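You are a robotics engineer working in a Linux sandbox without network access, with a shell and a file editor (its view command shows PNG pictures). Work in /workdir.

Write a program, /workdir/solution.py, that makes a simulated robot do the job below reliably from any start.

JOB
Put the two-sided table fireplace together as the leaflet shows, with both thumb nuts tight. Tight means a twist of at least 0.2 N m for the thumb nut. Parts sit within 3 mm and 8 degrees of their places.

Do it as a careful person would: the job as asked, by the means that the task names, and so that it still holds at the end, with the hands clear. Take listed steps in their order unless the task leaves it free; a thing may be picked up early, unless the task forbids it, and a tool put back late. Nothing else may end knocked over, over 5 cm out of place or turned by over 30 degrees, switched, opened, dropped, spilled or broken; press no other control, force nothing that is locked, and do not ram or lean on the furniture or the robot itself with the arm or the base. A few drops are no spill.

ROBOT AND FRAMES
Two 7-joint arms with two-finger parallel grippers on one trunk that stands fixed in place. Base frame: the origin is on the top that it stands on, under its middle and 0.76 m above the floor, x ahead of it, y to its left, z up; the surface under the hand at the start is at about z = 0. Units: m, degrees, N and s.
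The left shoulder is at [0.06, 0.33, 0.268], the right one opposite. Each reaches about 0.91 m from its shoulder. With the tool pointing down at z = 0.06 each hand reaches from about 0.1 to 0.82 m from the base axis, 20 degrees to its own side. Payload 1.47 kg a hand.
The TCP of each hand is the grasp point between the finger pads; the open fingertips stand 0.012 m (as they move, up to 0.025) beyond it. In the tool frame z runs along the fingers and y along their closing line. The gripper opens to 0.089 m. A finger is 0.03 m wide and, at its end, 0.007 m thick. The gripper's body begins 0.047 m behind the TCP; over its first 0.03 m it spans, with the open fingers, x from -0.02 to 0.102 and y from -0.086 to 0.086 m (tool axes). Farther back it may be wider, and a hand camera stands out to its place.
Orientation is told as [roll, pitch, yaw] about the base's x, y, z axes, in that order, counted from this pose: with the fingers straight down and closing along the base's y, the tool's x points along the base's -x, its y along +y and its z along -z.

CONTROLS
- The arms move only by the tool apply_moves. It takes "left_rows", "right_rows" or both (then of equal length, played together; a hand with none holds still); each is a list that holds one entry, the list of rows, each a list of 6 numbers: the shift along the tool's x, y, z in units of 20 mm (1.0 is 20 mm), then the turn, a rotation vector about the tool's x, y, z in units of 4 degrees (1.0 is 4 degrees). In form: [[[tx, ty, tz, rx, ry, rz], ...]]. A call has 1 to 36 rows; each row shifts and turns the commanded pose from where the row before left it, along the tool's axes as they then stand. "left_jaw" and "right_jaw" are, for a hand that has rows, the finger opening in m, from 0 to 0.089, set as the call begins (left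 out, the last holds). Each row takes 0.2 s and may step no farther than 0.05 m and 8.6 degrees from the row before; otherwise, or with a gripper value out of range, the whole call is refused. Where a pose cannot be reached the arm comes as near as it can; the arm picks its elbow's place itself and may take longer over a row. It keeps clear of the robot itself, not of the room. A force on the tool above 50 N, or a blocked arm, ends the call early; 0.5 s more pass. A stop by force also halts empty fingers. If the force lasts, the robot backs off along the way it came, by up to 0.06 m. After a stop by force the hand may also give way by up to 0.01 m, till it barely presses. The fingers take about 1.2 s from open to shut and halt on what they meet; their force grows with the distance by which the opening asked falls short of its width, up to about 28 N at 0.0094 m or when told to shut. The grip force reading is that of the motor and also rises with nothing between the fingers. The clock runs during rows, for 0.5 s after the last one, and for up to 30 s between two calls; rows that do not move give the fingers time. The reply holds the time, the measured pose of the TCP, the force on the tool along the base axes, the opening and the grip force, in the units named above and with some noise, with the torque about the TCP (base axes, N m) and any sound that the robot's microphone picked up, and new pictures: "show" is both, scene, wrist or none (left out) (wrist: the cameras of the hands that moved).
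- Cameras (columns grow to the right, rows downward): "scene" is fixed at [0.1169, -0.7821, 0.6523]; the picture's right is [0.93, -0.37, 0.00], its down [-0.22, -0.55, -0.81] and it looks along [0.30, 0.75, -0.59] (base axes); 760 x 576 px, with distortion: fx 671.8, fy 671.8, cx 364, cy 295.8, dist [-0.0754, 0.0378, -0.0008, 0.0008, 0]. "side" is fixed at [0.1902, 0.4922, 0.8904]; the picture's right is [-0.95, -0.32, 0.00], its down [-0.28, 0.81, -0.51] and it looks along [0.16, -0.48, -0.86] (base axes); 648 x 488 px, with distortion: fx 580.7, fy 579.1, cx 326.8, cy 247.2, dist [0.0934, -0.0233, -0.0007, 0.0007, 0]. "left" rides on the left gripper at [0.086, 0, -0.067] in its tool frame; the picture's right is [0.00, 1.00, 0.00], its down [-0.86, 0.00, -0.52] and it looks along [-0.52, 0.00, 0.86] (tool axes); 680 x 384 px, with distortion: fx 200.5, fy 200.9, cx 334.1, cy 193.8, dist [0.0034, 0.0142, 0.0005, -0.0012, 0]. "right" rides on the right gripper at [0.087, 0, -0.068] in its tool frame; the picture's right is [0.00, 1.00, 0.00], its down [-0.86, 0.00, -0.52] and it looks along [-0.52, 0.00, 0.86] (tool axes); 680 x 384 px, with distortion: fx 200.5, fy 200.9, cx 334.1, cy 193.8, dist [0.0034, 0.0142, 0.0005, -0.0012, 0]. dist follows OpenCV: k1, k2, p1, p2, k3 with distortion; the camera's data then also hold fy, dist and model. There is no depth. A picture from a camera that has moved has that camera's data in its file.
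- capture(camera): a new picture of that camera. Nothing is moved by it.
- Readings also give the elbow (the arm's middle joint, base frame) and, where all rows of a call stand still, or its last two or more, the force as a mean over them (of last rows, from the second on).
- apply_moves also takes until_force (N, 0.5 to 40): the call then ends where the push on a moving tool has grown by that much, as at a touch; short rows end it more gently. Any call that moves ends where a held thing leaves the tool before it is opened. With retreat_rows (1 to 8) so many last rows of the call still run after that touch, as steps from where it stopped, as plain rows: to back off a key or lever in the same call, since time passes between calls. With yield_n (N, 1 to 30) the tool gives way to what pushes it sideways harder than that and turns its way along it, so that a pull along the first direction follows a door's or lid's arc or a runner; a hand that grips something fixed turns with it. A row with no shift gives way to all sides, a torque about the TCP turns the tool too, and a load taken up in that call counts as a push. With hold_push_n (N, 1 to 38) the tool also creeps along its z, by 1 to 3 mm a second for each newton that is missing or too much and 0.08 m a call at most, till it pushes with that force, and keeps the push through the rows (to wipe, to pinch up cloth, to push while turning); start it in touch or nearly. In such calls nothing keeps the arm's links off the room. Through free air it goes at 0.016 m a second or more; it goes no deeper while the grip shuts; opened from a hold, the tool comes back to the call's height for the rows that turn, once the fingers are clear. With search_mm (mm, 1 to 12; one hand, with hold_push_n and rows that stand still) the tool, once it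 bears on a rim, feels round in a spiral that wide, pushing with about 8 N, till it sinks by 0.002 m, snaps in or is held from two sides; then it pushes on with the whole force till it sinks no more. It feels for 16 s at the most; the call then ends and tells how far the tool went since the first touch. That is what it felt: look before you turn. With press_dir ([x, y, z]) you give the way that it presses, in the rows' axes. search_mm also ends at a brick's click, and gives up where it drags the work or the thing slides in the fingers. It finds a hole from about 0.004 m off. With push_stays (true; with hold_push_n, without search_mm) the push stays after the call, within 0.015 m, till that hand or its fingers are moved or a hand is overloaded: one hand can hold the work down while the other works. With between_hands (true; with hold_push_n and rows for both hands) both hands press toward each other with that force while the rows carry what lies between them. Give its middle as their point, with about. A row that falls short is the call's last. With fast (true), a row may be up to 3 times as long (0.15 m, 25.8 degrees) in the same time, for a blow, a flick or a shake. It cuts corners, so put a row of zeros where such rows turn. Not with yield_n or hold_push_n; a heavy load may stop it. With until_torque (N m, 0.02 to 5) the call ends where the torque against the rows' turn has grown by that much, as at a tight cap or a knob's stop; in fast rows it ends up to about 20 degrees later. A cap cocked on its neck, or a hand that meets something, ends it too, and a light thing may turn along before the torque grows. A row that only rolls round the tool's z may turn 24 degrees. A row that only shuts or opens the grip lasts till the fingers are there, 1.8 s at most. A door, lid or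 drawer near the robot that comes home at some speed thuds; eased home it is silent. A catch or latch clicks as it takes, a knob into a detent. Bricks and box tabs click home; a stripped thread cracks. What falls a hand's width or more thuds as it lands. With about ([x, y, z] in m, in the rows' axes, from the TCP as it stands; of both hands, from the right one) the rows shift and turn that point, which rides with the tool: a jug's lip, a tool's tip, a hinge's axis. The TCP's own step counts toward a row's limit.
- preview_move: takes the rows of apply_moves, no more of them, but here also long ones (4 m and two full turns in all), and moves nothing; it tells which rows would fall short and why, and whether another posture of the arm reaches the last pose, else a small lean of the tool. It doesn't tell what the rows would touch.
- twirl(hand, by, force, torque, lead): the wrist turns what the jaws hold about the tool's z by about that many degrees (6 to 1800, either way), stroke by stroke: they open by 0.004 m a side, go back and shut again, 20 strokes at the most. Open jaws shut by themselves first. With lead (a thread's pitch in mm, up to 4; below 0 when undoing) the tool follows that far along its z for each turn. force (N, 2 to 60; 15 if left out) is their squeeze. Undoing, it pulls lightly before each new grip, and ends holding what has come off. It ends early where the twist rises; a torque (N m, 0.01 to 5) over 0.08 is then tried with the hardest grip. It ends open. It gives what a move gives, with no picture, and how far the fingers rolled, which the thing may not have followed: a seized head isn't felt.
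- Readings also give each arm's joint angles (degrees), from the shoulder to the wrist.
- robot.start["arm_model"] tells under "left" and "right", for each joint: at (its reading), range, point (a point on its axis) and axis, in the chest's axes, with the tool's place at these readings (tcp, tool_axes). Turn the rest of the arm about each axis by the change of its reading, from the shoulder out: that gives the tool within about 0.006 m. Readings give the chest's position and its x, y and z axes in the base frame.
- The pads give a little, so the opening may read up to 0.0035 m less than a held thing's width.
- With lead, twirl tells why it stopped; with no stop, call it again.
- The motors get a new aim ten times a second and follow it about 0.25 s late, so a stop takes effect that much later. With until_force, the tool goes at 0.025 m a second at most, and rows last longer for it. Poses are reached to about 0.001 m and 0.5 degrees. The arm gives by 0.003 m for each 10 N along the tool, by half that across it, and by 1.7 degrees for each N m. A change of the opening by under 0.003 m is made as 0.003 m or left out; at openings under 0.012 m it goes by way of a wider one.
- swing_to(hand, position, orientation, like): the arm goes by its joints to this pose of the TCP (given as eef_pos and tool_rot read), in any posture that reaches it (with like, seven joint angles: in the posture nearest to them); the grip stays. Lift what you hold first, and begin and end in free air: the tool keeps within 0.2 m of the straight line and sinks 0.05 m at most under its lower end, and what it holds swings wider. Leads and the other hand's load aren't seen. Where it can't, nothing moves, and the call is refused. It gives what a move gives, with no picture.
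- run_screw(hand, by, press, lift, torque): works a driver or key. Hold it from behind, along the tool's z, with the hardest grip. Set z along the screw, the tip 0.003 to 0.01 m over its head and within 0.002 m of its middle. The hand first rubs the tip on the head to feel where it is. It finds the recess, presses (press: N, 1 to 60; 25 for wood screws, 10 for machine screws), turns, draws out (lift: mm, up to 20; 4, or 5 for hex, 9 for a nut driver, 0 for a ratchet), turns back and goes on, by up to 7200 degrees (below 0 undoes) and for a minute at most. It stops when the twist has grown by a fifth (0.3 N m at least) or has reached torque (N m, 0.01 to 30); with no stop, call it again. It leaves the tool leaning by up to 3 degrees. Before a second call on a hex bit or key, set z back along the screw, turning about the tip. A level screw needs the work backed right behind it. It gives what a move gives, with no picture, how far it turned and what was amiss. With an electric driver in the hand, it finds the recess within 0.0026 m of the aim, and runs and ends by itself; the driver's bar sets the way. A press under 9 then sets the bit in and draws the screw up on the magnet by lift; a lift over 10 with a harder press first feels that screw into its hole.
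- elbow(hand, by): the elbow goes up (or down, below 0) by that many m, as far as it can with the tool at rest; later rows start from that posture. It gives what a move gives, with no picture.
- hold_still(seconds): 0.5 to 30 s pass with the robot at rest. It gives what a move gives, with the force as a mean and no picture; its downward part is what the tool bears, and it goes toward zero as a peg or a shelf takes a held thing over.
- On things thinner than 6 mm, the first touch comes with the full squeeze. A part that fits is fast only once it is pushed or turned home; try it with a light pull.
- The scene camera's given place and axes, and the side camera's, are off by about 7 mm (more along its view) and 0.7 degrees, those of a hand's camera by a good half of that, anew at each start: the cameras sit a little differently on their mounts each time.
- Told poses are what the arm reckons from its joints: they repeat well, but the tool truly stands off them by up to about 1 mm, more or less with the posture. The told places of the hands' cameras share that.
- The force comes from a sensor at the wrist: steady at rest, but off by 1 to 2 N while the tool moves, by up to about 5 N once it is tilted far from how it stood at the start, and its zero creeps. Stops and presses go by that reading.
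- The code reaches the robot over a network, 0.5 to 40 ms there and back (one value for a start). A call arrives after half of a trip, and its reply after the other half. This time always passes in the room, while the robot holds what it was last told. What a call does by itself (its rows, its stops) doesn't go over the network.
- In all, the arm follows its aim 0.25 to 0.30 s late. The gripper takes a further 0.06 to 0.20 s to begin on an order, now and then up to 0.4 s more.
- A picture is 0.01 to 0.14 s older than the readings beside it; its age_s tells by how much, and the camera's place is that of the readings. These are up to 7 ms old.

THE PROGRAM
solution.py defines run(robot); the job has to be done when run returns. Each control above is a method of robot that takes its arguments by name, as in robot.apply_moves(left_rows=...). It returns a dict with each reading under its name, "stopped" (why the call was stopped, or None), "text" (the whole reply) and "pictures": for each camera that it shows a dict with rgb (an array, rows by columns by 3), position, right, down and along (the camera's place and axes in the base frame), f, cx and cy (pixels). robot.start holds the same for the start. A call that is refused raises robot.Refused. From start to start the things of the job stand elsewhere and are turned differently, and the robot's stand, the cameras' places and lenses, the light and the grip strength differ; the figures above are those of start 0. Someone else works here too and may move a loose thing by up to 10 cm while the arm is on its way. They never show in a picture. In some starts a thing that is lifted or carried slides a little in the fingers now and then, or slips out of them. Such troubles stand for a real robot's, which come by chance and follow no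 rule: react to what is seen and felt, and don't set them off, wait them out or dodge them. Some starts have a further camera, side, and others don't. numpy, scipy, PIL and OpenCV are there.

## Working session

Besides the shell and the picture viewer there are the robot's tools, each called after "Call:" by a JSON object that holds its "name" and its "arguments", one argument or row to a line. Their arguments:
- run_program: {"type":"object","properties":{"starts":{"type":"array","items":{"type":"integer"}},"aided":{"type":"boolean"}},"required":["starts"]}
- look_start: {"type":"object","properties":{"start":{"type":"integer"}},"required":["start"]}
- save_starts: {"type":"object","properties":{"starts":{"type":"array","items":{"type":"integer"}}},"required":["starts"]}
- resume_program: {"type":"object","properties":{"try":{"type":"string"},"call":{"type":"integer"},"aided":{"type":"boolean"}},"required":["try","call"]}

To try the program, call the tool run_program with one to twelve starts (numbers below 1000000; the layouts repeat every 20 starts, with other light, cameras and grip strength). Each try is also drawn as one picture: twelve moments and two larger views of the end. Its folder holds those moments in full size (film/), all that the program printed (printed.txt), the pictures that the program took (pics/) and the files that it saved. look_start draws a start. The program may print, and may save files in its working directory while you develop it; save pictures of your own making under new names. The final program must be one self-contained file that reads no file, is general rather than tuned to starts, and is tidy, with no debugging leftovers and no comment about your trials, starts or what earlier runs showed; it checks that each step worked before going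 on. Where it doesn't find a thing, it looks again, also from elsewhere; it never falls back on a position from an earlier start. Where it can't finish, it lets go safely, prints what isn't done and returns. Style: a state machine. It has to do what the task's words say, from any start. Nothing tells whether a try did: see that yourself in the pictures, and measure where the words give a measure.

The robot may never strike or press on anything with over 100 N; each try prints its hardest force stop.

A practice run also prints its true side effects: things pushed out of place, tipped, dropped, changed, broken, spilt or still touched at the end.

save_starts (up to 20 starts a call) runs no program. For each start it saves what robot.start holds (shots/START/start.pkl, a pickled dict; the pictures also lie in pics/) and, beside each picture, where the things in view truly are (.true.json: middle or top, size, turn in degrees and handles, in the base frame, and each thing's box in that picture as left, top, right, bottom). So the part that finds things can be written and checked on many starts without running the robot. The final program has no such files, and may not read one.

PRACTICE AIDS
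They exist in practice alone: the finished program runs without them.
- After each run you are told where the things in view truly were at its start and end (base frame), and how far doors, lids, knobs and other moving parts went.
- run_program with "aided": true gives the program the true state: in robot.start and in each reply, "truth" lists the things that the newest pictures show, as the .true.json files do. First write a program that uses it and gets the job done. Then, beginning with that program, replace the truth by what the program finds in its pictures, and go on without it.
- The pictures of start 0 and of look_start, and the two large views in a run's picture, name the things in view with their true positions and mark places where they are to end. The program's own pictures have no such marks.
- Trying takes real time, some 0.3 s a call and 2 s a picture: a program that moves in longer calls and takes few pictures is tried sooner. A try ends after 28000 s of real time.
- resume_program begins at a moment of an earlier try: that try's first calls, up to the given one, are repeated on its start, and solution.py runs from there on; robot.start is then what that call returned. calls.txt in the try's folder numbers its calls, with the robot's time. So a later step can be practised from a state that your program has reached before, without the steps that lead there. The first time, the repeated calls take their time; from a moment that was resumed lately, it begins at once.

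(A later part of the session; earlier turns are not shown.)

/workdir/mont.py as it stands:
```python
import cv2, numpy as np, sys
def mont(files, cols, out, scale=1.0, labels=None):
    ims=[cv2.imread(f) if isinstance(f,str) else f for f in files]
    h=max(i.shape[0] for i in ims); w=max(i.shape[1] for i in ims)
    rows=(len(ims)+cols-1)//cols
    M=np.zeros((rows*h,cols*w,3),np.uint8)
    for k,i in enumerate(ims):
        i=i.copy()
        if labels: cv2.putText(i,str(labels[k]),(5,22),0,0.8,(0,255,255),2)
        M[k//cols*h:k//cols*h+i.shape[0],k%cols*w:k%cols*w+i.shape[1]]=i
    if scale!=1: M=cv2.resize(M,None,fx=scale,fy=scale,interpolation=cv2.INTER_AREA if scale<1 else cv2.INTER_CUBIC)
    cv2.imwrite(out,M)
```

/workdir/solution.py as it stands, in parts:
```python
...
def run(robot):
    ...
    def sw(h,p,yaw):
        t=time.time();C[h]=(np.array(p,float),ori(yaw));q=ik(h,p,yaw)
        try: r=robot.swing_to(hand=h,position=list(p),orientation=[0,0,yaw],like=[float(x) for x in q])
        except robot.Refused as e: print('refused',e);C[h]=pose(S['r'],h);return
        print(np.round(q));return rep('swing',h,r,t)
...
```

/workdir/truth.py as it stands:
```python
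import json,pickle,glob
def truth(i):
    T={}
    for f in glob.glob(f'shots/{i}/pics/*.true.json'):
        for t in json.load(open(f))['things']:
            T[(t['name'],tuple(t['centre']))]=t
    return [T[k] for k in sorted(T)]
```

View /workdir/v/a.png

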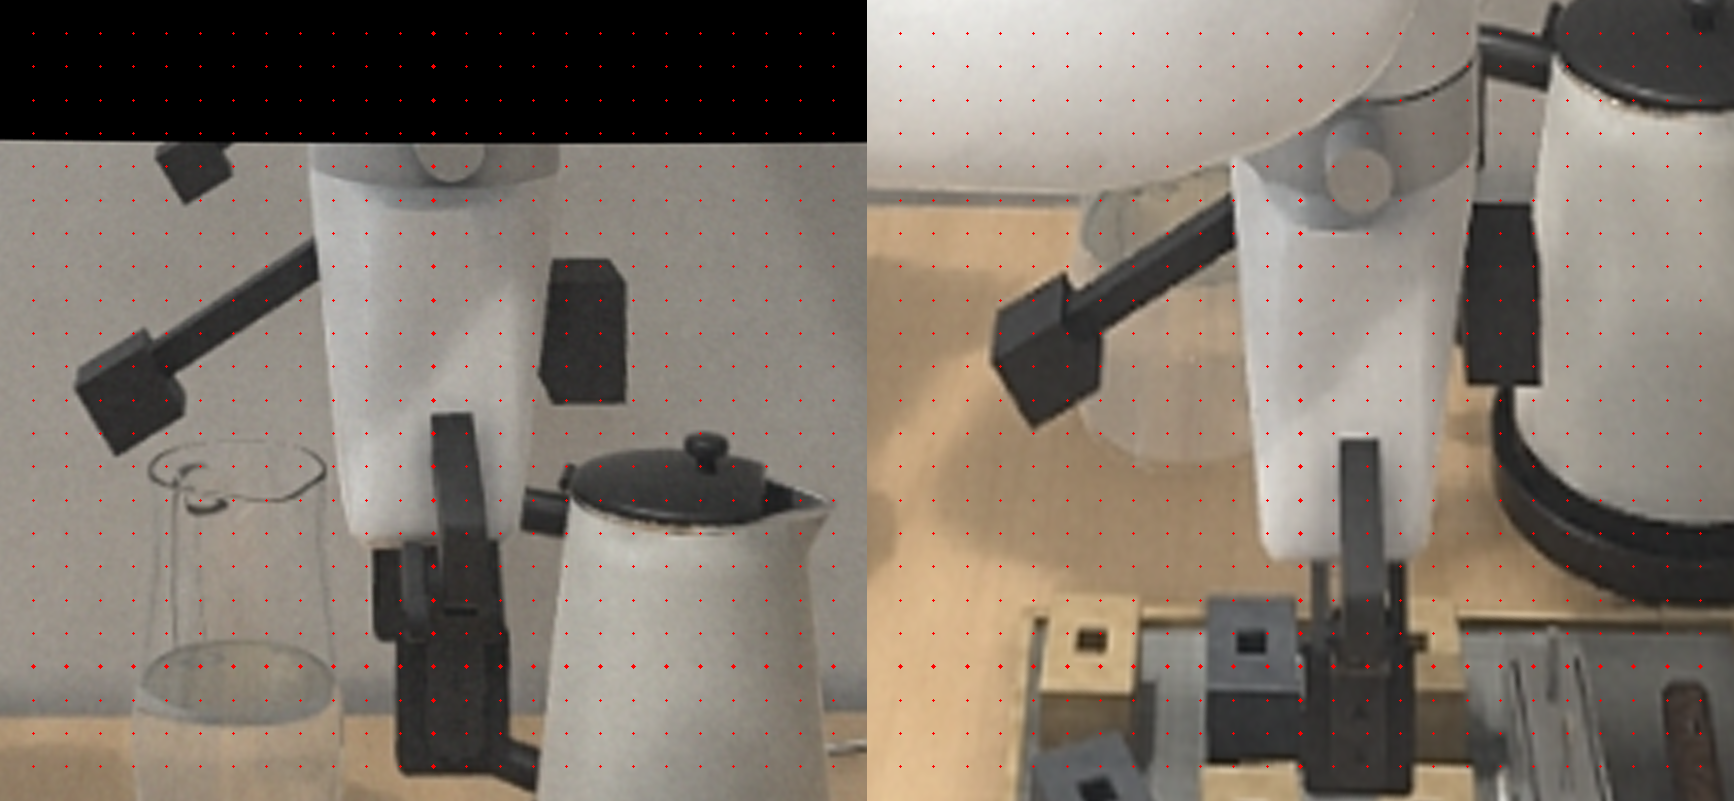

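```bash
cd /workdir
mkdir -p src; cat > src/a_geometry.py <<'E'
"""Put the two-sided table fireplace together as its leaflet shows.

Everything is found with the hand cameras, by fitting edge models of the parts to their pictures.
A state machine takes each part through: choose, pick, align, insert, release and verify.
Lengths are in metres, angles in degrees, poses are 4 x 4 matrices in the base frame.
"""
import itertools
from collections import namedtuple

import cv2
import numpy as np
from scipy.spatial.transform import Rotation

# ---------------------------------------------------------------------------------------------
# Poses
# ---------------------------------------------------------------------------------------------

X, Y, Z = np.eye(3)
DOWN = np.diag([-1.0, 1.0, -1.0, 1.0])
inv = np.linalg.inv


def pose(position=(0, 0, 0), rotvec=(0, 0, 0)):
    result = np.eye(4)
    result[:3, :3] = cv2.Rodrigues(np.radians(np.asarray(rotvec, float)))[0]
    result[:3, 3] = position
    return result


def shift(x=0.0, y=0.0, z=0.0):
    return pose((x, y, z))


def turn(x=0.0, y=0.0, z=0.0):
    return pose(rotvec=(x, y, z))


def rotvec_of(frame):
    return Rotation.from_matrix(frame[:3, :3]).as_rotvec(degrees=True)


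def yaw_of(frame):
    return np.degrees(np.arctan2(frame[1, 0], frame[0, 0]))


def lean_of(frame):
    return np.degrees(np.arccos(np.clip(frame[2, 2], -1, 1)))


def upright(frame, z=None):
    """The same place and yaw, standing level."""
    return pose((frame[0, 3], frame[1, 3], frame[2, 3] if z is None else z), (0, 0, yaw_of(frame)))


def at_height(frame, z):
    return shift(z=z - frame[2, 3]) @ frame


def apply(frame, points):
    return np.asarray(points) @ frame[:3, :3].T + frame[:3, 3]


def unit(vectors):
    return vectors / (np.linalg.norm(vectors, axis=-1, keepdims=True) + 1e-12)


def wrap(angle, period=360.0):
    return (angle + period / 2) % period - period / 2


def distance(a, b):
    return np.linalg.norm(a[:3, 3] - b[:3, 3])


def box_gap(points, boxes):
    """Signed distance from each point to the nearest of some boxes, given as (low, high) corners."""
    over = np.maximum(boxes[:, 0] - points[:, None], points[:, None] - boxes[:, 1])
    return (np.linalg.norm(np.maximum(over, 0), axis=2) + np.minimum(over.max(2), 0)).min(1)


def hidden_by(points, eye, boxes):
    """Which points have one of the boxes between them and the eye."""
    ray = (eye - points)[:, None] + 1e-12
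    near, far = (boxes[:, 0] - points[:, None]) / ray, (boxes[:, 1] - points[:, None]) / ray
    enter, leave = np.minimum(near, far).max(2), np.maximum(near, far).min(2)
    return (np.maximum(enter, 0) < np.minimum(leave, 1)).any(1)


def grown(boxes, margin):
    return boxes + np.array([-margin, margin])[:, None]


E
cat > src/b_shapes.py <<'E'
# ---------------------------------------------------------------------------------------------
# The parts. Each has its origin under its middle and its x along its length.
# ---------------------------------------------------------------------------------------------

TRAY_FLOOR = 0.005
PLINTH_TOP = 0.036
POST_X = 0.1
POST_TOP = 0.1425
STUD_TOP = 0.155
POCKET_FLOOR = 0.018
SLOT_Y = 0.04
SLOT_FLOOR = 0.022
BLOCK_HEIGHT = 0.036
BURNER_TOP = 0.03
PIN_X = 0.024
PIN_TOP = 0.06
LOG_HEIGHT = 0.0178
PANE_HEIGHT = 0.121
HOOD_PLATE = 0.003
HOOD_HEIGHT = 0.048
NUT_HEIGHT = 0.016

Edges = namedtuple("Edges", "point tangent dark length")


def rectangle(half_x, half_y, z, x=0.0, y=0.0):
    return np.array([(x + a * half_x, y + b * half_y, z) for a, b in ((1, 1), (-1, 1), (-1, -1), (1, -1))])


def circle(radius, z, x=0.0, count=12):
    angle = np.arange(count) * 2 * np.pi / count
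    reach = radius / np.cos(np.pi / count)
    return np.stack([x + reach * np.cos(angle), reach * np.sin(angle), np.full(count, z)], 1)


def sides(corners):
    return zip(corners, np.roll(corners, -1, 0))


class Shape:
    """The edges by which a thing is seen, and the boxes by which it hides and blocks others."""

    def __init__(self, plane, period=180, spacing=0.003):
        self.plane, self.period, self.spacing = plane, period, spacing
        self.samples = np.zeros((0, 18))
        self.boxes = np.zeros((0, 2, 3))
        self.rods = []

    def line(self, a, b, faces=(Z, Z), dark=(0, 0, 0), weight=1.0, rim=False, key=False):
        """An edge between two faces. A rim shows only as outline; key edges lead the search."""
        a, b = np.asarray(a, float), np.asarray(b, float)
        length = np.linalg.norm(b - a)
        count = max(1, round(length / self.spacing))
        rest = np.concatenate([unit(b - a), *faces, dark, [weight * length / count, rim, key]])
        points = a + np.outer((np.arange(count) + 0.5) / count, b - a)
        self.samples = np.vstack([self.samples, np.hstack([points, np.tile(rest, (count, 1))])])

    def hole(self, corners, weight=1.0, dark=1, key=True):
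        for a, b in sides(corners):
            self.line(a, b, dark=dark * unit(np.cross(Z, b - a)), weight=weight, key=key)

    def prism(self, corners, height, weight=1.0, foot=0.5, dark=0, rim=False, key=False):
        """An upright prism below the given top corners."""
        outward = [unit(np.cross(b - a, Z)) for a, b in sides(corners)]
        for i, (a, b) in enumerate(sides(corners)):
            inside = -dark * outward[i]
            self.line(a, b, (Z, outward[i]), inside, weight, rim, key)
            if foot:
                self.line(a - height * Z, b - height * Z, (-Z, outward[i]), inside, foot * weight, True)
            if len(corners) == 4:
                self.line(a, a - height * Z, (outward[i - 1], outward[i]), weight=0.7 * weight, rim=True)

    def box(self, half_x, half_y, low, high, x=0.0, y=0.0):
        corners = [(x - half_x, y - half_y, low), (x + half_x, y + half_y, high)]
        self.boxes = np.vstack([self.boxes, [corners]])

    def rod(self, x, radius, low, high, weight=1.0):
        self.rods.append((x, radius, low, high, weight))

    def edges(self, eye):
        """The edges that face an eye, in the shape's own frame."""
        s = self.samples
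        sight = unit(eye - s[:, :3])
        first, second = (sight * s[:, 6:9]).sum(1), (sight * s[:, 9:12]).sum(1)
        shown = (np.maximum(first, second) > 0.1) & ((np.minimum(first, second) < 0) | (s[:, 16] == 0))
        crease = (np.minimum(first, second) > 0) & ((s[:, 6:9] * s[:, 9:12]).sum(1) < 0.99)
        rows = [np.hstack([s[:, :6], s[:, 12:15] * ~crease[:, None], s[:, 15:16]])[shown]]
        for x, radius, low, high, weight in self.rods:
            across = unit(np.cross(eye - x * X, Z))
            heights = np.arange(low, high, 0.002)
            for side in (radius, -radius):
                points = x * X + side * across + np.outer(heights, Z)
                rows.append(np.hstack([points, np.tile([*Z, 0, 0, 0, 0.002 * weight], (len(heights), 1))]))
        rows = np.vstack(rows)
        rows = rows[~hidden_by(rows[:, :3] + 0.003 * unit(eye - rows[:, :3]), eye, grown(self.boxes, -0.0003))]
        return Edges(rows[:, :3], rows[:, 3:6], rows[:, 6:9], rows[:, 9])


def plinth_shape():
    shape = Shape(PLINTH_TOP, spacing=0.004)
    shape.prism(rectangle(0.13, 0.06, PLINTH_TOP), PLINTH_TOP, weight=0.6, foot=0, key=True)
    shape.box(0.13, 0.06, 0, PLINTH_TOP)
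    shape.hole(rectangle(0.056, 0.018, PLINTH_TOP), weight=0.6)
    for side in (1, -1):
        shape.hole(rectangle(0.071, 0.003, PLINTH_TOP, y=side * SLOT_Y))
        shape.prism(rectangle(0.0058, 0.0058, POST_TOP, side * POST_X), POST_TOP - PLINTH_TOP - 0.01, foot=0)
        shape.box(0.0058, 0.0058, PLINTH_TOP, POST_TOP, side * POST_X)
        shape.rod(side * POST_X, 0.003, POST_TOP + 0.003, STUD_TOP - 0.002)
        shape.box(0.002, 0.002, POST_TOP, STUD_TOP, side * POST_X)
    return shape


def tray_shape():
    shape = Shape(0.008, spacing=0.008)
    shape.hole(rectangle(0.16, 0.105, 0.008))
    shape.box(0.165, 0.11, 0, TRAY_FLOOR)
    for side in (1, -1):
        shape.box(0.0025, 0.11, 0, 0.011, x=side * 0.1625)
        shape.box(0.165, 0.0025, 0, 0.011, y=side * 0.1075)
    return shape


def rack_shape():
    shape = Shape(0.018, spacing=0.004)
    shape.prism(rectangle(0.078, 0.033, 0.018), 0.018, foot=0, key=True)
    shape.box(0.078, 0.033, 0, 0.018)
    for side in (1, -1):
        shape.hole(rectangle(0.071, 0.003, 0.018, y=side * 0.021))
    return shape


def block_shape():
    shape = Shape(BLOCK_HEIGHT)
    shape.prism(rectangle(0.0279, 0.0199, BLOCK_HEIGHT), BLOCK_HEIGHT, key=True)
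    shape.hole(rectangle(0.0067, 0.0067, BLOCK_HEIGHT), weight=3)
    shape.box(0.028, 0.02, 0, BLOCK_HEIGHT)
    return shape


def burner_shape():
    shape = Shape(BURNER_TOP)
    shape.prism(rectangle(0.0549, 0.017, BURNER_TOP), BURNER_TOP, foot=0.3, key=True)
    shape.box(0.055, 0.017, 0, BURNER_TOP)
    for side in (1, -1):
        shape.hole(rectangle(0.0464, 0.001, BURNER_TOP, y=side * 0.0136))
        shape.rod(side * PIN_X, 0.002, BURNER_TOP + 0.003, PIN_TOP - 0.002)
        shape.box(0.0015, 0.0015, BURNER_TOP, PIN_TOP, side * PIN_X)
    return shape


def log_shape(half, dark):
    shape = Shape(LOG_HEIGHT / 2)
    ring = np.array([(0, 0.0102 * np.cos(a), LOG_HEIGHT / 2 + 0.0102 * np.sin(a)) for a in np.arange(6) * np.pi / 3])
    outward = [unit((a + b) / 2 - LOG_HEIGHT / 2 * Z) for a, b in sides(ring)]
    for i, (a, b) in enumerate(sides(ring)):
        inside = -dark * unit(outward[i - 1] + outward[i])
        shape.line(a - half * X, a + half * X, (outward[i - 1], outward[i]), inside, rim=True, key=i % 3 == 0)
        for end in (X, -X):
            shape.line(a + half * end, b + half * end, (outward[i], end), weight=1.5, rim=True, key=i in (0, 1, 2))
    for side in (1, -1):
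        shape.hole(circle(0.0029, LOG_HEIGHT, side * PIN_X), weight=4, key=False)
    shape.box(half, 0.005, 0, LOG_HEIGHT)
    shape.box(half, 0.0095, 0.008, 0.0098)
    return shape


def pane_shape():
    shape = Shape(PANE_HEIGHT - 0.003)
    shape.prism(rectangle(0.07, 0.003, PANE_HEIGHT), 0.008, foot=1, dark=1, rim=True, key=True)
    shape.box(0.07, 0.003, PANE_HEIGHT - 0.008, PANE_HEIGHT)
    return shape


def hood_shape():
    shape = Shape(HOOD_PLATE, spacing=0.004)
    shape.prism(rectangle(0.122, 0.047, HOOD_PLATE), HOOD_PLATE, foot=1, dark=1, rim=True, key=True)
    shape.prism(rectangle(0.018, 0.018, HOOD_HEIGHT), 0.02, weight=0.6, foot=0)
    shape.box(0.122, 0.047, 0, HOOD_PLATE)
    shape.box(0.036, 0.029, 0, 0.016)
    shape.box(0.018, 0.018, 0, HOOD_HEIGHT)
    for side in (1, -1):
        shape.hole(circle(0.0035, HOOD_PLATE, side * POST_X), weight=2, dark=0, key=False)
    return shape


def nut_shape():
    shape = Shape(NUT_HEIGHT, period=0)
    shape.prism(circle(0.0125, NUT_HEIGHT - 0.0006, count=24), NUT_HEIGHT - 0.0012, rim=True, key=True)
    shape.hole(circle(0.0033, NUT_HEIGHT), weight=3)
    shape.rod(0, 0.013, 0.002, NUT_HEIGHT - 0.001)
    shape.box(0.009, 0.009, 0, NUT_HEIGHT)
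    return shape


SHAPES = {
    "plinth": plinth_shape(),
    "tray": tray_shape(),
    "rack": rack_shape(),
    "burner": burner_shape(),
    "brown log": log_shape(0.05, 1),
    "white log": log_shape(0.038, 0),
    "sandstone block": block_shape(),
    "slate block": block_shape(),
    "glass pane": pane_shape(),
    "hood": hood_shape(),
    "thumb nut": nut_shape(),
}


class Thing:
    def __init__(self, kind, frame):
        self.kind, self.shape, self.pose = kind, SHAPES[kind], frame


def tip_depth(opening):
    """How far the fingertips stand beyond the TCP: the fingers swing on parallel links."""
    return np.sqrt(0.055 ** 2 - (opening / 2 - 0.009) ** 2) - 0.0302


def hand_boxes(opening):
    """The gripper with its camera, in the tool frame."""
    tip, pad = tip_depth(opening), opening / 2
    boxes = [((-0.023, -0.05, -0.06), (0.023, 0.05, -0.047)), ((-0.029, -0.052, -0.085), (0.029, 0.052, -0.06)),
             ((-0.04, -0.052, -0.2), (0.04, 0.052, -0.085)), ((-0.06, -0.03, -0.125), (-0.03, 0.03, -0.08)),
             ((0.078, -0.02, -0.1), (0.11, 0.02, -0.062)), ((0.035, -0.008, -0.13), (0.08, 0.008, -0.092))]
    for thick, back, front in ((0.008, 0.012, 0), (0.011, 0.038, 0.012), (0.024, 0.05, 0.038), (0.042, 0.1, 0.05)):
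        boxes.append(((-0.016, pad, tip - back), (0.016, pad + thick, tip - front)))
        boxes.append(((-0.016, -pad - thick, tip - back), (0.016, -pad, tip - front)))
    return np.array(boxes)


E
cat > src/c_vision.py <<'E'
# ---------------------------------------------------------------------------------------------
# Seeing
# ---------------------------------------------------------------------------------------------

Match = namedtuple("Match", "point pixel normal weight found")


class View:
    """One picture of a hand camera. The mount is the camera's pose within its told frame."""

    def __init__(self, picture, tool, opening, mount):
        self.tool, self.opening, self.mount = tool, opening, mount
        self.told = np.eye(4)
        axes = np.stack([picture["right"], picture["down"], picture["along"]], 1)
        self.told[:3, :3] = Rotation.from_matrix(axes).as_matrix()
        self.told[:3, 3] = picture["position"]
        self.focal = np.array([picture["f"], picture.get("fy", picture["f"])])
        self.centre = np.array([picture["cx"], picture["cy"]])
        self.lens = np.asarray(picture.get("dist", np.zeros(5)), float)
        self.rgb = cv2.GaussianBlur(picture["rgb"].astype(np.float32), (0, 0), 0.6)
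        self.size = np.array(self.rgb.shape[1::-1])
        self.slopes = [cv2.Scharr(self.rgb, -1, 1 - i, i, scale=1 / 32) for i in (0, 1)]

    @property
    def camera(self):
        return self.told @ self.mount

    def project(self, points):
        local = apply(inv(self.camera), points)
        depth = np.maximum(local[..., 2], 1e-3)
        x, y = np.clip(local[..., 0] / depth, -3, 3), np.clip(local[..., 1] / depth, -3, 3)
        k1, k2, p1, p2, k3 = self.lens
        r = x * x + y * y
        scale = 1 + r * (k1 + r * (k2 + r * k3))
        bent = [x * scale + 2 * p1 * x * y + p2 * (r + 2 * x * x), y * scale + p1 * (r + 2 * y * y) + 2 * p2 * x * y]
        return np.stack(bent, -1) * self.focal + self.centre

    def clear(self, points, blockers=()):
        """Which points are in the picture, with neither the hand nor a blocker before them."""
        pixels = self.project(points)
        eye = self.camera[:3, 3]
        shown = ((pixels > 4) & (pixels < self.size - 5)).all(1)
        hand = hand_boxes(self.opening)
        solids = [(self.tool, grown(hand[hand[:, 0, 0] < 0], 0.0015))]
        solids += [(thing.pose, grown(thing.shape.boxes, 0.001)) for thing in blockers]
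        lifted = points + 0.003 * unit(eye - points)
        for frame, boxes in solids:
            back = inv(frame)
            shown &= ~hidden_by(apply(back, lifted), apply(back, eye), boxes)
        return shown

    def colours(self, points):
        return sample(self.rgb, self.project(points)[None])[0]

    def edges(self, thing, others):
        """The visible edges of a thing: points, their pixels, image directions, dark sides and weights."""
        edges = thing.shape.edges(apply(inv(thing.pose), self.camera[:3, 3]))
        blockers = [other for other in others if other is not thing and other.kind != "tray"]
        shown = self.clear(apply(thing.pose, edges.point), blockers)
        point, tangent, dark, length = (field[shown] for field in edges)
        pixel = self.project(apply(thing.pose, point))
        along = (self.project(apply(thing.pose, point + 1e-4 * tangent)) - pixel) / 1e-4
        normal = unit(along)[:, ::-1] * (1, -1)
        side = np.sign(((self.project(apply(thing.pose, point + 1e-4 * dark)) - pixel) * normal).sum(1))
        return point, pixel, normal, side, length * np.linalg.norm(along, axis=1)

    def contrast(self, pixels, normal, side):
        """How clear an edge lies at pixels (edge points by tries by 2), from 0 to 1, and its raw slope."""
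        tangent = normal[:, None, ::-1] * (1, -1)
        du, dv = (sum(sample(s, pixels + k * tangent) for k in (-1, 0, 1)) / 3 for s in self.slopes)
        nu, nv = normal[:, 0, None, None], normal[:, 1, None, None]
        across, along = du * nu + dv * nv, dv * nu - du * nv
        slope = np.sqrt((across ** 2).mean(2))
        strength = np.maximum(slope ** 2 - 2 * (along ** 2).mean(2), 0)
        strength *= across.sum(2) * side[:, None] <= 0
        floor = 0.8 + 0.012 * sample(self.rgb, pixels).mean(2)
        return strength / (strength + floor ** 2), slope

    def match(self, thing, others, reach):
        """For each visible edge point, the nearest clear edge of the picture within reach (pixels)."""
        point, pixel, normal, side, weight = self.edges(thing, others)
        if not len(point):
            return Match(point, pixel, normal, weight, weight)
        steps = np.arange(-np.ceil(reach) - 1, np.ceil(reach) + 1.1, 0.5)
        clear, slope = self.contrast(pixel[:, None] + normal[:, None] * steps[:, None], normal, side)
        peak = (slope[:, 2:-2] > slope[:, 1:-3]) & (slope[:, 2:-2] >= slope[:, 3:-1])
        merit = peak * clear[:, 2:-2] * slope[:, 2:-2] ** 0.3 * np.exp(-(steps[2:-2] / reach) ** 2)
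        rows, best = np.arange(len(point)), merit.argmax(1) + 2
        before, top, after = (slope[rows, best + k] for k in (-2, 0, 2))
        offset = steps[best] + np.clip(0.5 * (before - after) / np.minimum(before - 2 * top + after, -1e-6), -0.5, 0.5)
        found = clear[rows, best] * (merit.max(1) > 0)
        return Match(point, pixel + normal * offset[:, None], normal, weight, found)

    def misses(self, thing, match):
        return ((self.project(apply(thing.pose, match.point)) - match.pixel) * match.normal).sum(1)


def sample(image, pixels):
    pixels = pixels.astype(np.float32)
    return cv2.remap(image, pixels[..., 0], pixels[..., 1], cv2.INTER_LINEAR, borderMode=cv2.BORDER_REPLICATE)


def support(thing, views, others=()):
    """The share of a thing's visible edges that the pictures bear out, and their length in pixels."""
    borne = total = 0.0
    for view in views:
        match = view.match(thing, others, 1.5)
        borne += (match.weight * match.found * np.exp(-(view.misses(thing, match) / 1.2) ** 2)).sum()
        total += match.weight.sum()
    return borne / (total + 10), total


def linearise(view, thing, match, reach):
    """Weighted misses of a match, and their change with a step of the thing and of the camera."""
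    points = apply(thing.pose, match.point)
    pixels = view.project(points)
    push = np.stack([((view.project(points + 1e-5 * axis) - pixels) * match.normal).sum(1) for axis in (X, Y, Z)], 1)
    push /= 1e-5
    miss = ((pixels - match.pixel) * match.normal).sum(1)
    weight = np.sqrt(match.weight * match.found / (1 + (miss / (0.3 * reach)) ** 2) ** 2)

    def change(frame):
        moment = np.radians(np.cross(points - frame[:3, 3], push))
        return np.hstack([push @ frame[:3, :3], moment @ frame[:3, :3]]) * weight[:, None]

    return miss * weight, change(thing.pose), -change(view.camera)


def departure(start, frame):
    step = inv(start) @ frame
    return np.concatenate([step[:3, 3], rotvec_of(step)])


def fit(thing, views, others, slack, reaches=(3, 2, 1.5, 1.5), prior=None):
    """Move a thing onto its edges. The slack is how far it may leave the prior: x, y, z and turns."""
    prior = thing.pose if prior is None else prior
    stiffness = 1 / np.asarray(slack, float) ** 2
    for reach in reaches:
        matches = [(view, view.match(thing, others, reach)) for view in views]
        for _ in range(2):
            normal, right = np.diag(stiffness), stiffness * departure(prior, thing.pose)
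            for view, match in matches:
                miss, change, _ = linearise(view, thing, match, reach)
                normal, right = normal + change.T @ change, right + change.T @ miss
            step = -np.linalg.solve(normal, right)
            thing.pose = thing.pose @ pose(step[:3], step[3:])


def nudge(thing, view, others, steps):
    """Try the thing at many small steps (poses in its own frame) and leave it where its edges fit best."""
    point, _, normal, side, weight = view.edges(thing, others)
    if len(point) < 10:
        return
    keep = slice(None, None, 1 + len(point) // 120)
    tries = thing.pose @ steps
    points = np.einsum("tij,pj->pti", tries[:, :3, :3], point[keep]) + tries[:, :3, 3]
    clear, slope = view.contrast(view.project(points), normal[keep], side[keep])
    thing.pose = tries[(weight[keep] @ (clear * np.minimum(slope, 20) ** 0.3)).argmax()]


def grid(x=(0,), y=(0,), z=(0,), roll=(0,), pitch=(0,), yaw=(0,)):
    return np.array([pose(v[:3], v[3:]) for v in itertools.product(x, y, z, roll, pitch, yaw)])


def span(half, count):
    return np.linspace(-half, half, count)


LEVEL = (0.02, 0.02, 0.0003, 0.1, 0.1, 20)
FREE = (0.02, 0.02, 0.01, 1.0, 1.0, 20)
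AROUND = grid(x=span(0.006, 9), y=span(0.006, 9), yaw=span(3, 3))


def candidates(view, kind, floor, count):
    """Likely level poses of a kind of thing: its key edges, matched over a top view of the picture."""
    shape = SHAPES[kind]
    keys = shape.samples[shape.samples[:, 17] > 0]
    radius = np.linalg.norm(keys[:, :2], axis=1).max()
    cell = 0.003 if radius > 0.1 else 0.0015
    eye, height = view.camera[:3, 3], floor + shape.plane
    reach = 1.2 * (eye[2] - height)
    middle = eye[:2] + 0.35 * reach * unit(view.camera[:2, 2])
    xs, ys = (np.arange(c - reach, c + reach, cell) for c in middle)
    ground = np.stack([*np.meshgrid(xs, ys), np.full((len(ys), len(xs)), height)], -1)
    top = np.log(sample(view.rgb, view.project(ground)) + 25)
    coarse = ground[::4, ::4]
    shown = view.clear(coarse.reshape(-1, 3)).reshape(coarse.shape[:2]).astype(np.float32)
    shown = cv2.resize(shown, top.shape[1::-1], interpolation=cv2.INTER_NEAREST)
    dx, dy = (cv2.Scharr(top, -1, 1 - i, i, scale=1 / 32) for i in (0, 1))
    scale = shown / ((dx ** 2 + dy ** 2).mean(2) + 0.02 ** 2)
    maps = [(dx ** 2 - dy ** 2).mean(2) * scale, 2 * (dx * dy).mean(2) * scale]
    maps += [-d.mean(2) * np.sqrt(scale) for d in (dx, dy)]
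    maps = cv2.GaussianBlur(np.stack(maps, -1), (0, 0), 0.8)
    half = int(radius / cell) + 2
    maps = cv2.copyMakeBorder(maps, half, half, half, half, cv2.BORDER_CONSTANT)
    yaws = np.arange(0, max(shape.period, 1), np.degrees(2.2 * cell / radius))
    scores = []
    for yaw in yaws:
        spin = turn(z=yaw)
        column, row = np.round(apply(spin, keys[:, :3])[:, :2] / cell).astype(int).T + half
        (tx, ty), dark = apply(spin, keys[:, 3:6])[:, :2].T, apply(spin, keys[:, 12:15])[:, :2]
        plain = ~dark.any(1)
        pattern = np.zeros((2 * half + 1, 2 * half + 1, 4), np.float32)
        values = np.column_stack([plain * (ty ** 2 - tx ** 2), plain * -2 * tx * ty, dark])
        np.add.at(pattern, (row, column), values * keys[:, 15:16] / keys[:, 15].sum())
        scores.append(cv2.matchTemplate(maps, pattern, cv2.TM_CCORR))
    best, which = np.max(scores, 0), np.argmax(scores, 0)
    rows, columns = np.nonzero((best >= cv2.dilate(best, np.ones((13, 13)))) & (best > 0.2))
    order = np.argsort(-best[rows, columns])[:count]
    return [pose((xs[c], ys[r], floor), (0, 0, yaws[which[r, c]])) for r, c in zip(rows[order], columns[order])]


def calibrate(views, plinth):
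    """Find a camera's mount, and the plinth, from several pictures of the plinth."""
    for stage, reach in enumerate((2, 2, 1.5)):
        matches = []
        for view in views:
            seen = Thing("plinth", plinth.pose)
            if not stage:
                near = [p for p in candidates(view, "plinth", 0, 3) if distance(p, plinth.pose) < 0.04]
                if not near:
                    return False
                seen.pose = near[0] @ turn(z=180 * (near[0][:3, 0] @ plinth.pose[:3, 0] < 0))
            fit(seen, [view], (), FREE, (3, 2, 2) if stage else (6, 5, 4, 3, 2, 2))
            matches.append(view.match(seen, (), reach))
        mount = views[0].mount
        slack = np.concatenate([LEVEL, [0.01] * 3, [1] * 3] + [[0.0002] * 3 + [0.04] * 3] * len(views))
        for width in (30, 10, 3, reach) if not stage else (reach, reach):
            normal, right = np.diag(1 / slack ** 2), np.zeros(len(slack))
            right[:6] = departure(upright(plinth.pose, 0), plinth.pose) / slack[:6] ** 2
            for i, (view, match) in enumerate(zip(views, matches)):
                miss, by_thing, by_camera = linearise(view, plinth, match, width)
                change = np.zeros((len(miss), len(slack)))
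                change[:, :6], change[:, 6:12], change[:, 12 + 6 * i:18 + 6 * i] = by_thing, by_camera, by_camera
                normal, right = normal + change.T @ change, right + change.T @ miss
            step = -np.linalg.solve(normal, right)
            plinth.pose = plinth.pose @ pose(step[:3], step[3:6])
            mount[:] = mount @ pose(step[6:9], step[9:12])
    return min(support(plinth, [view])[0] for view in views) > 0.45


E
cat > dl.py <<'E'
"""dev: load src + overlay helpers"""
import glob,pickle,time,json,sys
for _f in sorted(glob.glob('/workdir/src/[a-w]_*.py')): exec(compile(open(_f).read(),_f,'exec'))
from mont import mont
np.set_printoptions(precision=2,suppress=True,linewidth=200)
def tool_of(r,h):
    T=np.eye(4);T[:3,:3]=Rotation.from_euler('xyz',r[h+'_tool_rot'],degrees=True).as_matrix();T=T@DOWN;T[:3,3]=r[h+'_eef_pos'];return T
def view_of(r,h,mount): return View(r['pictures'][h],tool_of(r,h),r[h+'_grip_width'],mount)
def draw(view,things,k=2,others=None,crop=None,gain=1.0):
    im=cv2.resize(np.clip(view.rgb[:,:,::-1]*gain,0,255).astype('u1'),None,fx=k,fy=k,interpolation=cv2.INTER_CUBIC);px=[]
    for t in things:
        m=view.match(t,things if others is None else others,1.5);ok=m.found*np.exp(-(view.misses(t,m)/1.2)**2)
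        for u,o in zip(view.project(apply(t.pose,m.point)),ok):
            px.append(u);cv2.circle(im,tuple(int(x) for x in np.round(((u+.5)*k-.5)*8)),8,(0,255,0) if o>.4 else (0,0,255),-1,cv2.LINE_AA,3)
    if crop and px:
        c=np.clip(((np.min(px,0)+np.max(px,0))/2*k).astype(int),crop//2,np.array(im.shape[1::-1])-crop//2);im=im[c[1]-crop//2:c[1]+crop//2,c[0]-crop//2:c[0]+crop//2]
    return im
def show(T): return np.round(T[:3,3]*1000,1).tolist()+np.round(Rotation.from_matrix(T[:3,:3]).as_euler('xyz',degrees=True),2).tolist()
NAMES={'fireplace plinth':'plinth','fireplace hood':'hood'}
def true_things(T):
    out=[]
    for t in T:
        k=NAMES.get(t['name'],t['name'])
        if k in SHAPES: out.append(Thing(k,pose((*t['centre'][:2],t['foot_top_z'][0]),(0,0,t['yaw']+90*('block' in k)))))
    return out
E
cat > t1.py <<'E'
from dl import *
from truth import truth
L=pickle.load(open('runs/002_start0/log.pkl','rb'))
for h,ids in(('left',(9,10,11,13)),('right',(21,23,24))):
    m=np.eye(4);V=[view_of(L[i],h,m) for i in ids];t=time.time()
    c=candidates(V[0],'plinth',0,3);print([show(p) for p in c],time.time()-t)
    P=Thing('plinth',c[0]);print(calibrate(V,P),show(P.pose),show(m),[support(P,[v]) for v in V],time.time()-t)
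    globals()['m'+h]=m
T=true_things(truth(0));T.append(Thing('rack',pose((.464,-.232,.005),(0,0,-1))));T.append(Thing('tray',pose((.388,-.297,0),(0,0,-1))));T.append(Thing('tray',pose((.39,.233,0))))
VL=[view_of(L[i],'left',mleft) for i in (3,5,6,14)];VR=[view_of(L[i],'right',mright) for i in(21,23,24,25,27,29)]
for t in T:
    V=VL if t.pose[1,3]>0 else VR;a=t.pose;fit(t,V,T,LEVEL if 'pane' not in t.kind else (.002,.002,.0003,3,.1,3));print(t.kind,show(inv(a)@t.pose),np.array([support(t,[v],T)[0] for v in V]))
mont([draw(v,T)[:560,200:1150] for v in (VL[0],VL[2],VR[1],VR[3],VR[4],VR[5])],2,'v/a.png')
E
python3 t1.py
```

```text
[[419.6, -33.9, 0.0, 0.0, 0.0, 90.32], [494.6, -33.9, 0.0, 0.0, 0.0, 90.32], [440.6, -33.9, 0.0, 0.0, 0.0, 90.32]] 0.7399675846099854
True [420.7, -34.9, -0.0, 0.06, 0.02, 89.78] [-1.1, 4.8, -10.3, 0.3, -0.35, 0.39] [(np.float64(0.8692568771742871), np.float64(1131.9263478377595)), (np.float64(0.8335009009134924), np.float64(989.4354039412959)), (np.float64(0.8070386502487349), np.float64(1088.09173009902)), (np.float64(0.8076366395081114), np.float64(1628.935358994864))] 3.6585028171539307
[[359.8, -269.0, 0.0, 0.0, 0.0, 0.0], [356.8, -344.0, 0.0, 0.0, 0.0, 0.0], [320.8, -344.0, 0.0, 0.0, 0.0, 0.0]] 0.4507608413696289
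False [359.8, -269.0, 0.0, 0.0, 0.0, 0.0] [0.0, 0.0, 0.0, 0.0, 0.0, 0.0] [(np.float64(0.14191258756573513), np.float64(1095.1099642606762)), (np.float64(0.09035603749305623), np.float64(1221.5285234290359)), (np.float64(0.08935724951308524), np.float64(1501.613578206055))] 1.5263209342956543
brown log [-0.4, 0.7, 1.0, -0.01, 0.02, -0.39] [0.63 0.59 0.67 0.55]
burner [-0.3, 0.9, 0.8, 0.0, -0.06, -0.36] [0.72 0.65 0.69 0.55]
hood [0.9, -0.0, 1.2, 0.06, -0.0, -0.1] [0.42 0.69 0.15 0.33 0.29 0.39]
plinth [-0.9, 0.9, -0.3, 0.02, 0.12, 0.32] [0.11 0.21 0.06 0.46 0.03 0.08]
glass pane [0.7, -1.5, -0.2, -0.8, 0.0, 0.58] [0.07 0.06 0.05 0.3  0.33 0.  ]
glass pane [-0.7, 0.1, -0.0, 0.4, 0.0, -0.15] [0.02 0.04 0.3  0.13 0.52 0.  ]
sandstone block [2.0, 0.3, 0.3, 0.0, -0.04, -1.0] [0.   0.52 0.8  0.3 ]
sandstone block [0.5, -0.6, 1.3, -0.01, 0.03, -0.28] [0.63 0.9  0.81 0.84]
sandstone block [0.6, -0.6, 1.2, 0.04, 0.03, -0.39] [0.85 0.85 0.83 0.84]
sandstone block [0.5, -1.1, 0.8, 0.01, 0.06, -0.26] [0.87 0.75 0.76 0.82]
slate block [1.5, 1.1, 0.1, 0.03, 0.02, -0.47] [0.   0.   0.93 0.22]
slate block [1.1, -0.8, 0.8, -0.04, 0.06, -0.33] [0.85 0.81 0.86 0.79]
thumb nut [0.3, -0.1, -0.0, 0.0, 0.0, 7.66] [0.11 0.24 0.11 0.05 0.11 0.06]
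thumb nut [-0.0, -0.1, -0.0, -0.0, -0.0, 1.62] [0.29 0.07 0.06 0.07 0.13 0.23]
white log [-0.3, 0.6, -0.3, 0.0, -0.01, 1.21] [0.17 0.57 0.19 0.13 0.2  0.16]
rack [1.7, -0.2, -0.2, -0.01, 0.04, -0.09] [0.54 0.12 0.19 0.4  0.28 0.51]
tray [0.6, 0.1, 0.8, -0.26, -0.12, -0.13] [0.23 0.64 0.08 0.63 0.51 0.26]
tray [-0.0, 0.6, 1.0, 0.16, -0.21, -0.25] [0.89 0.47 0.38 0.62]
```

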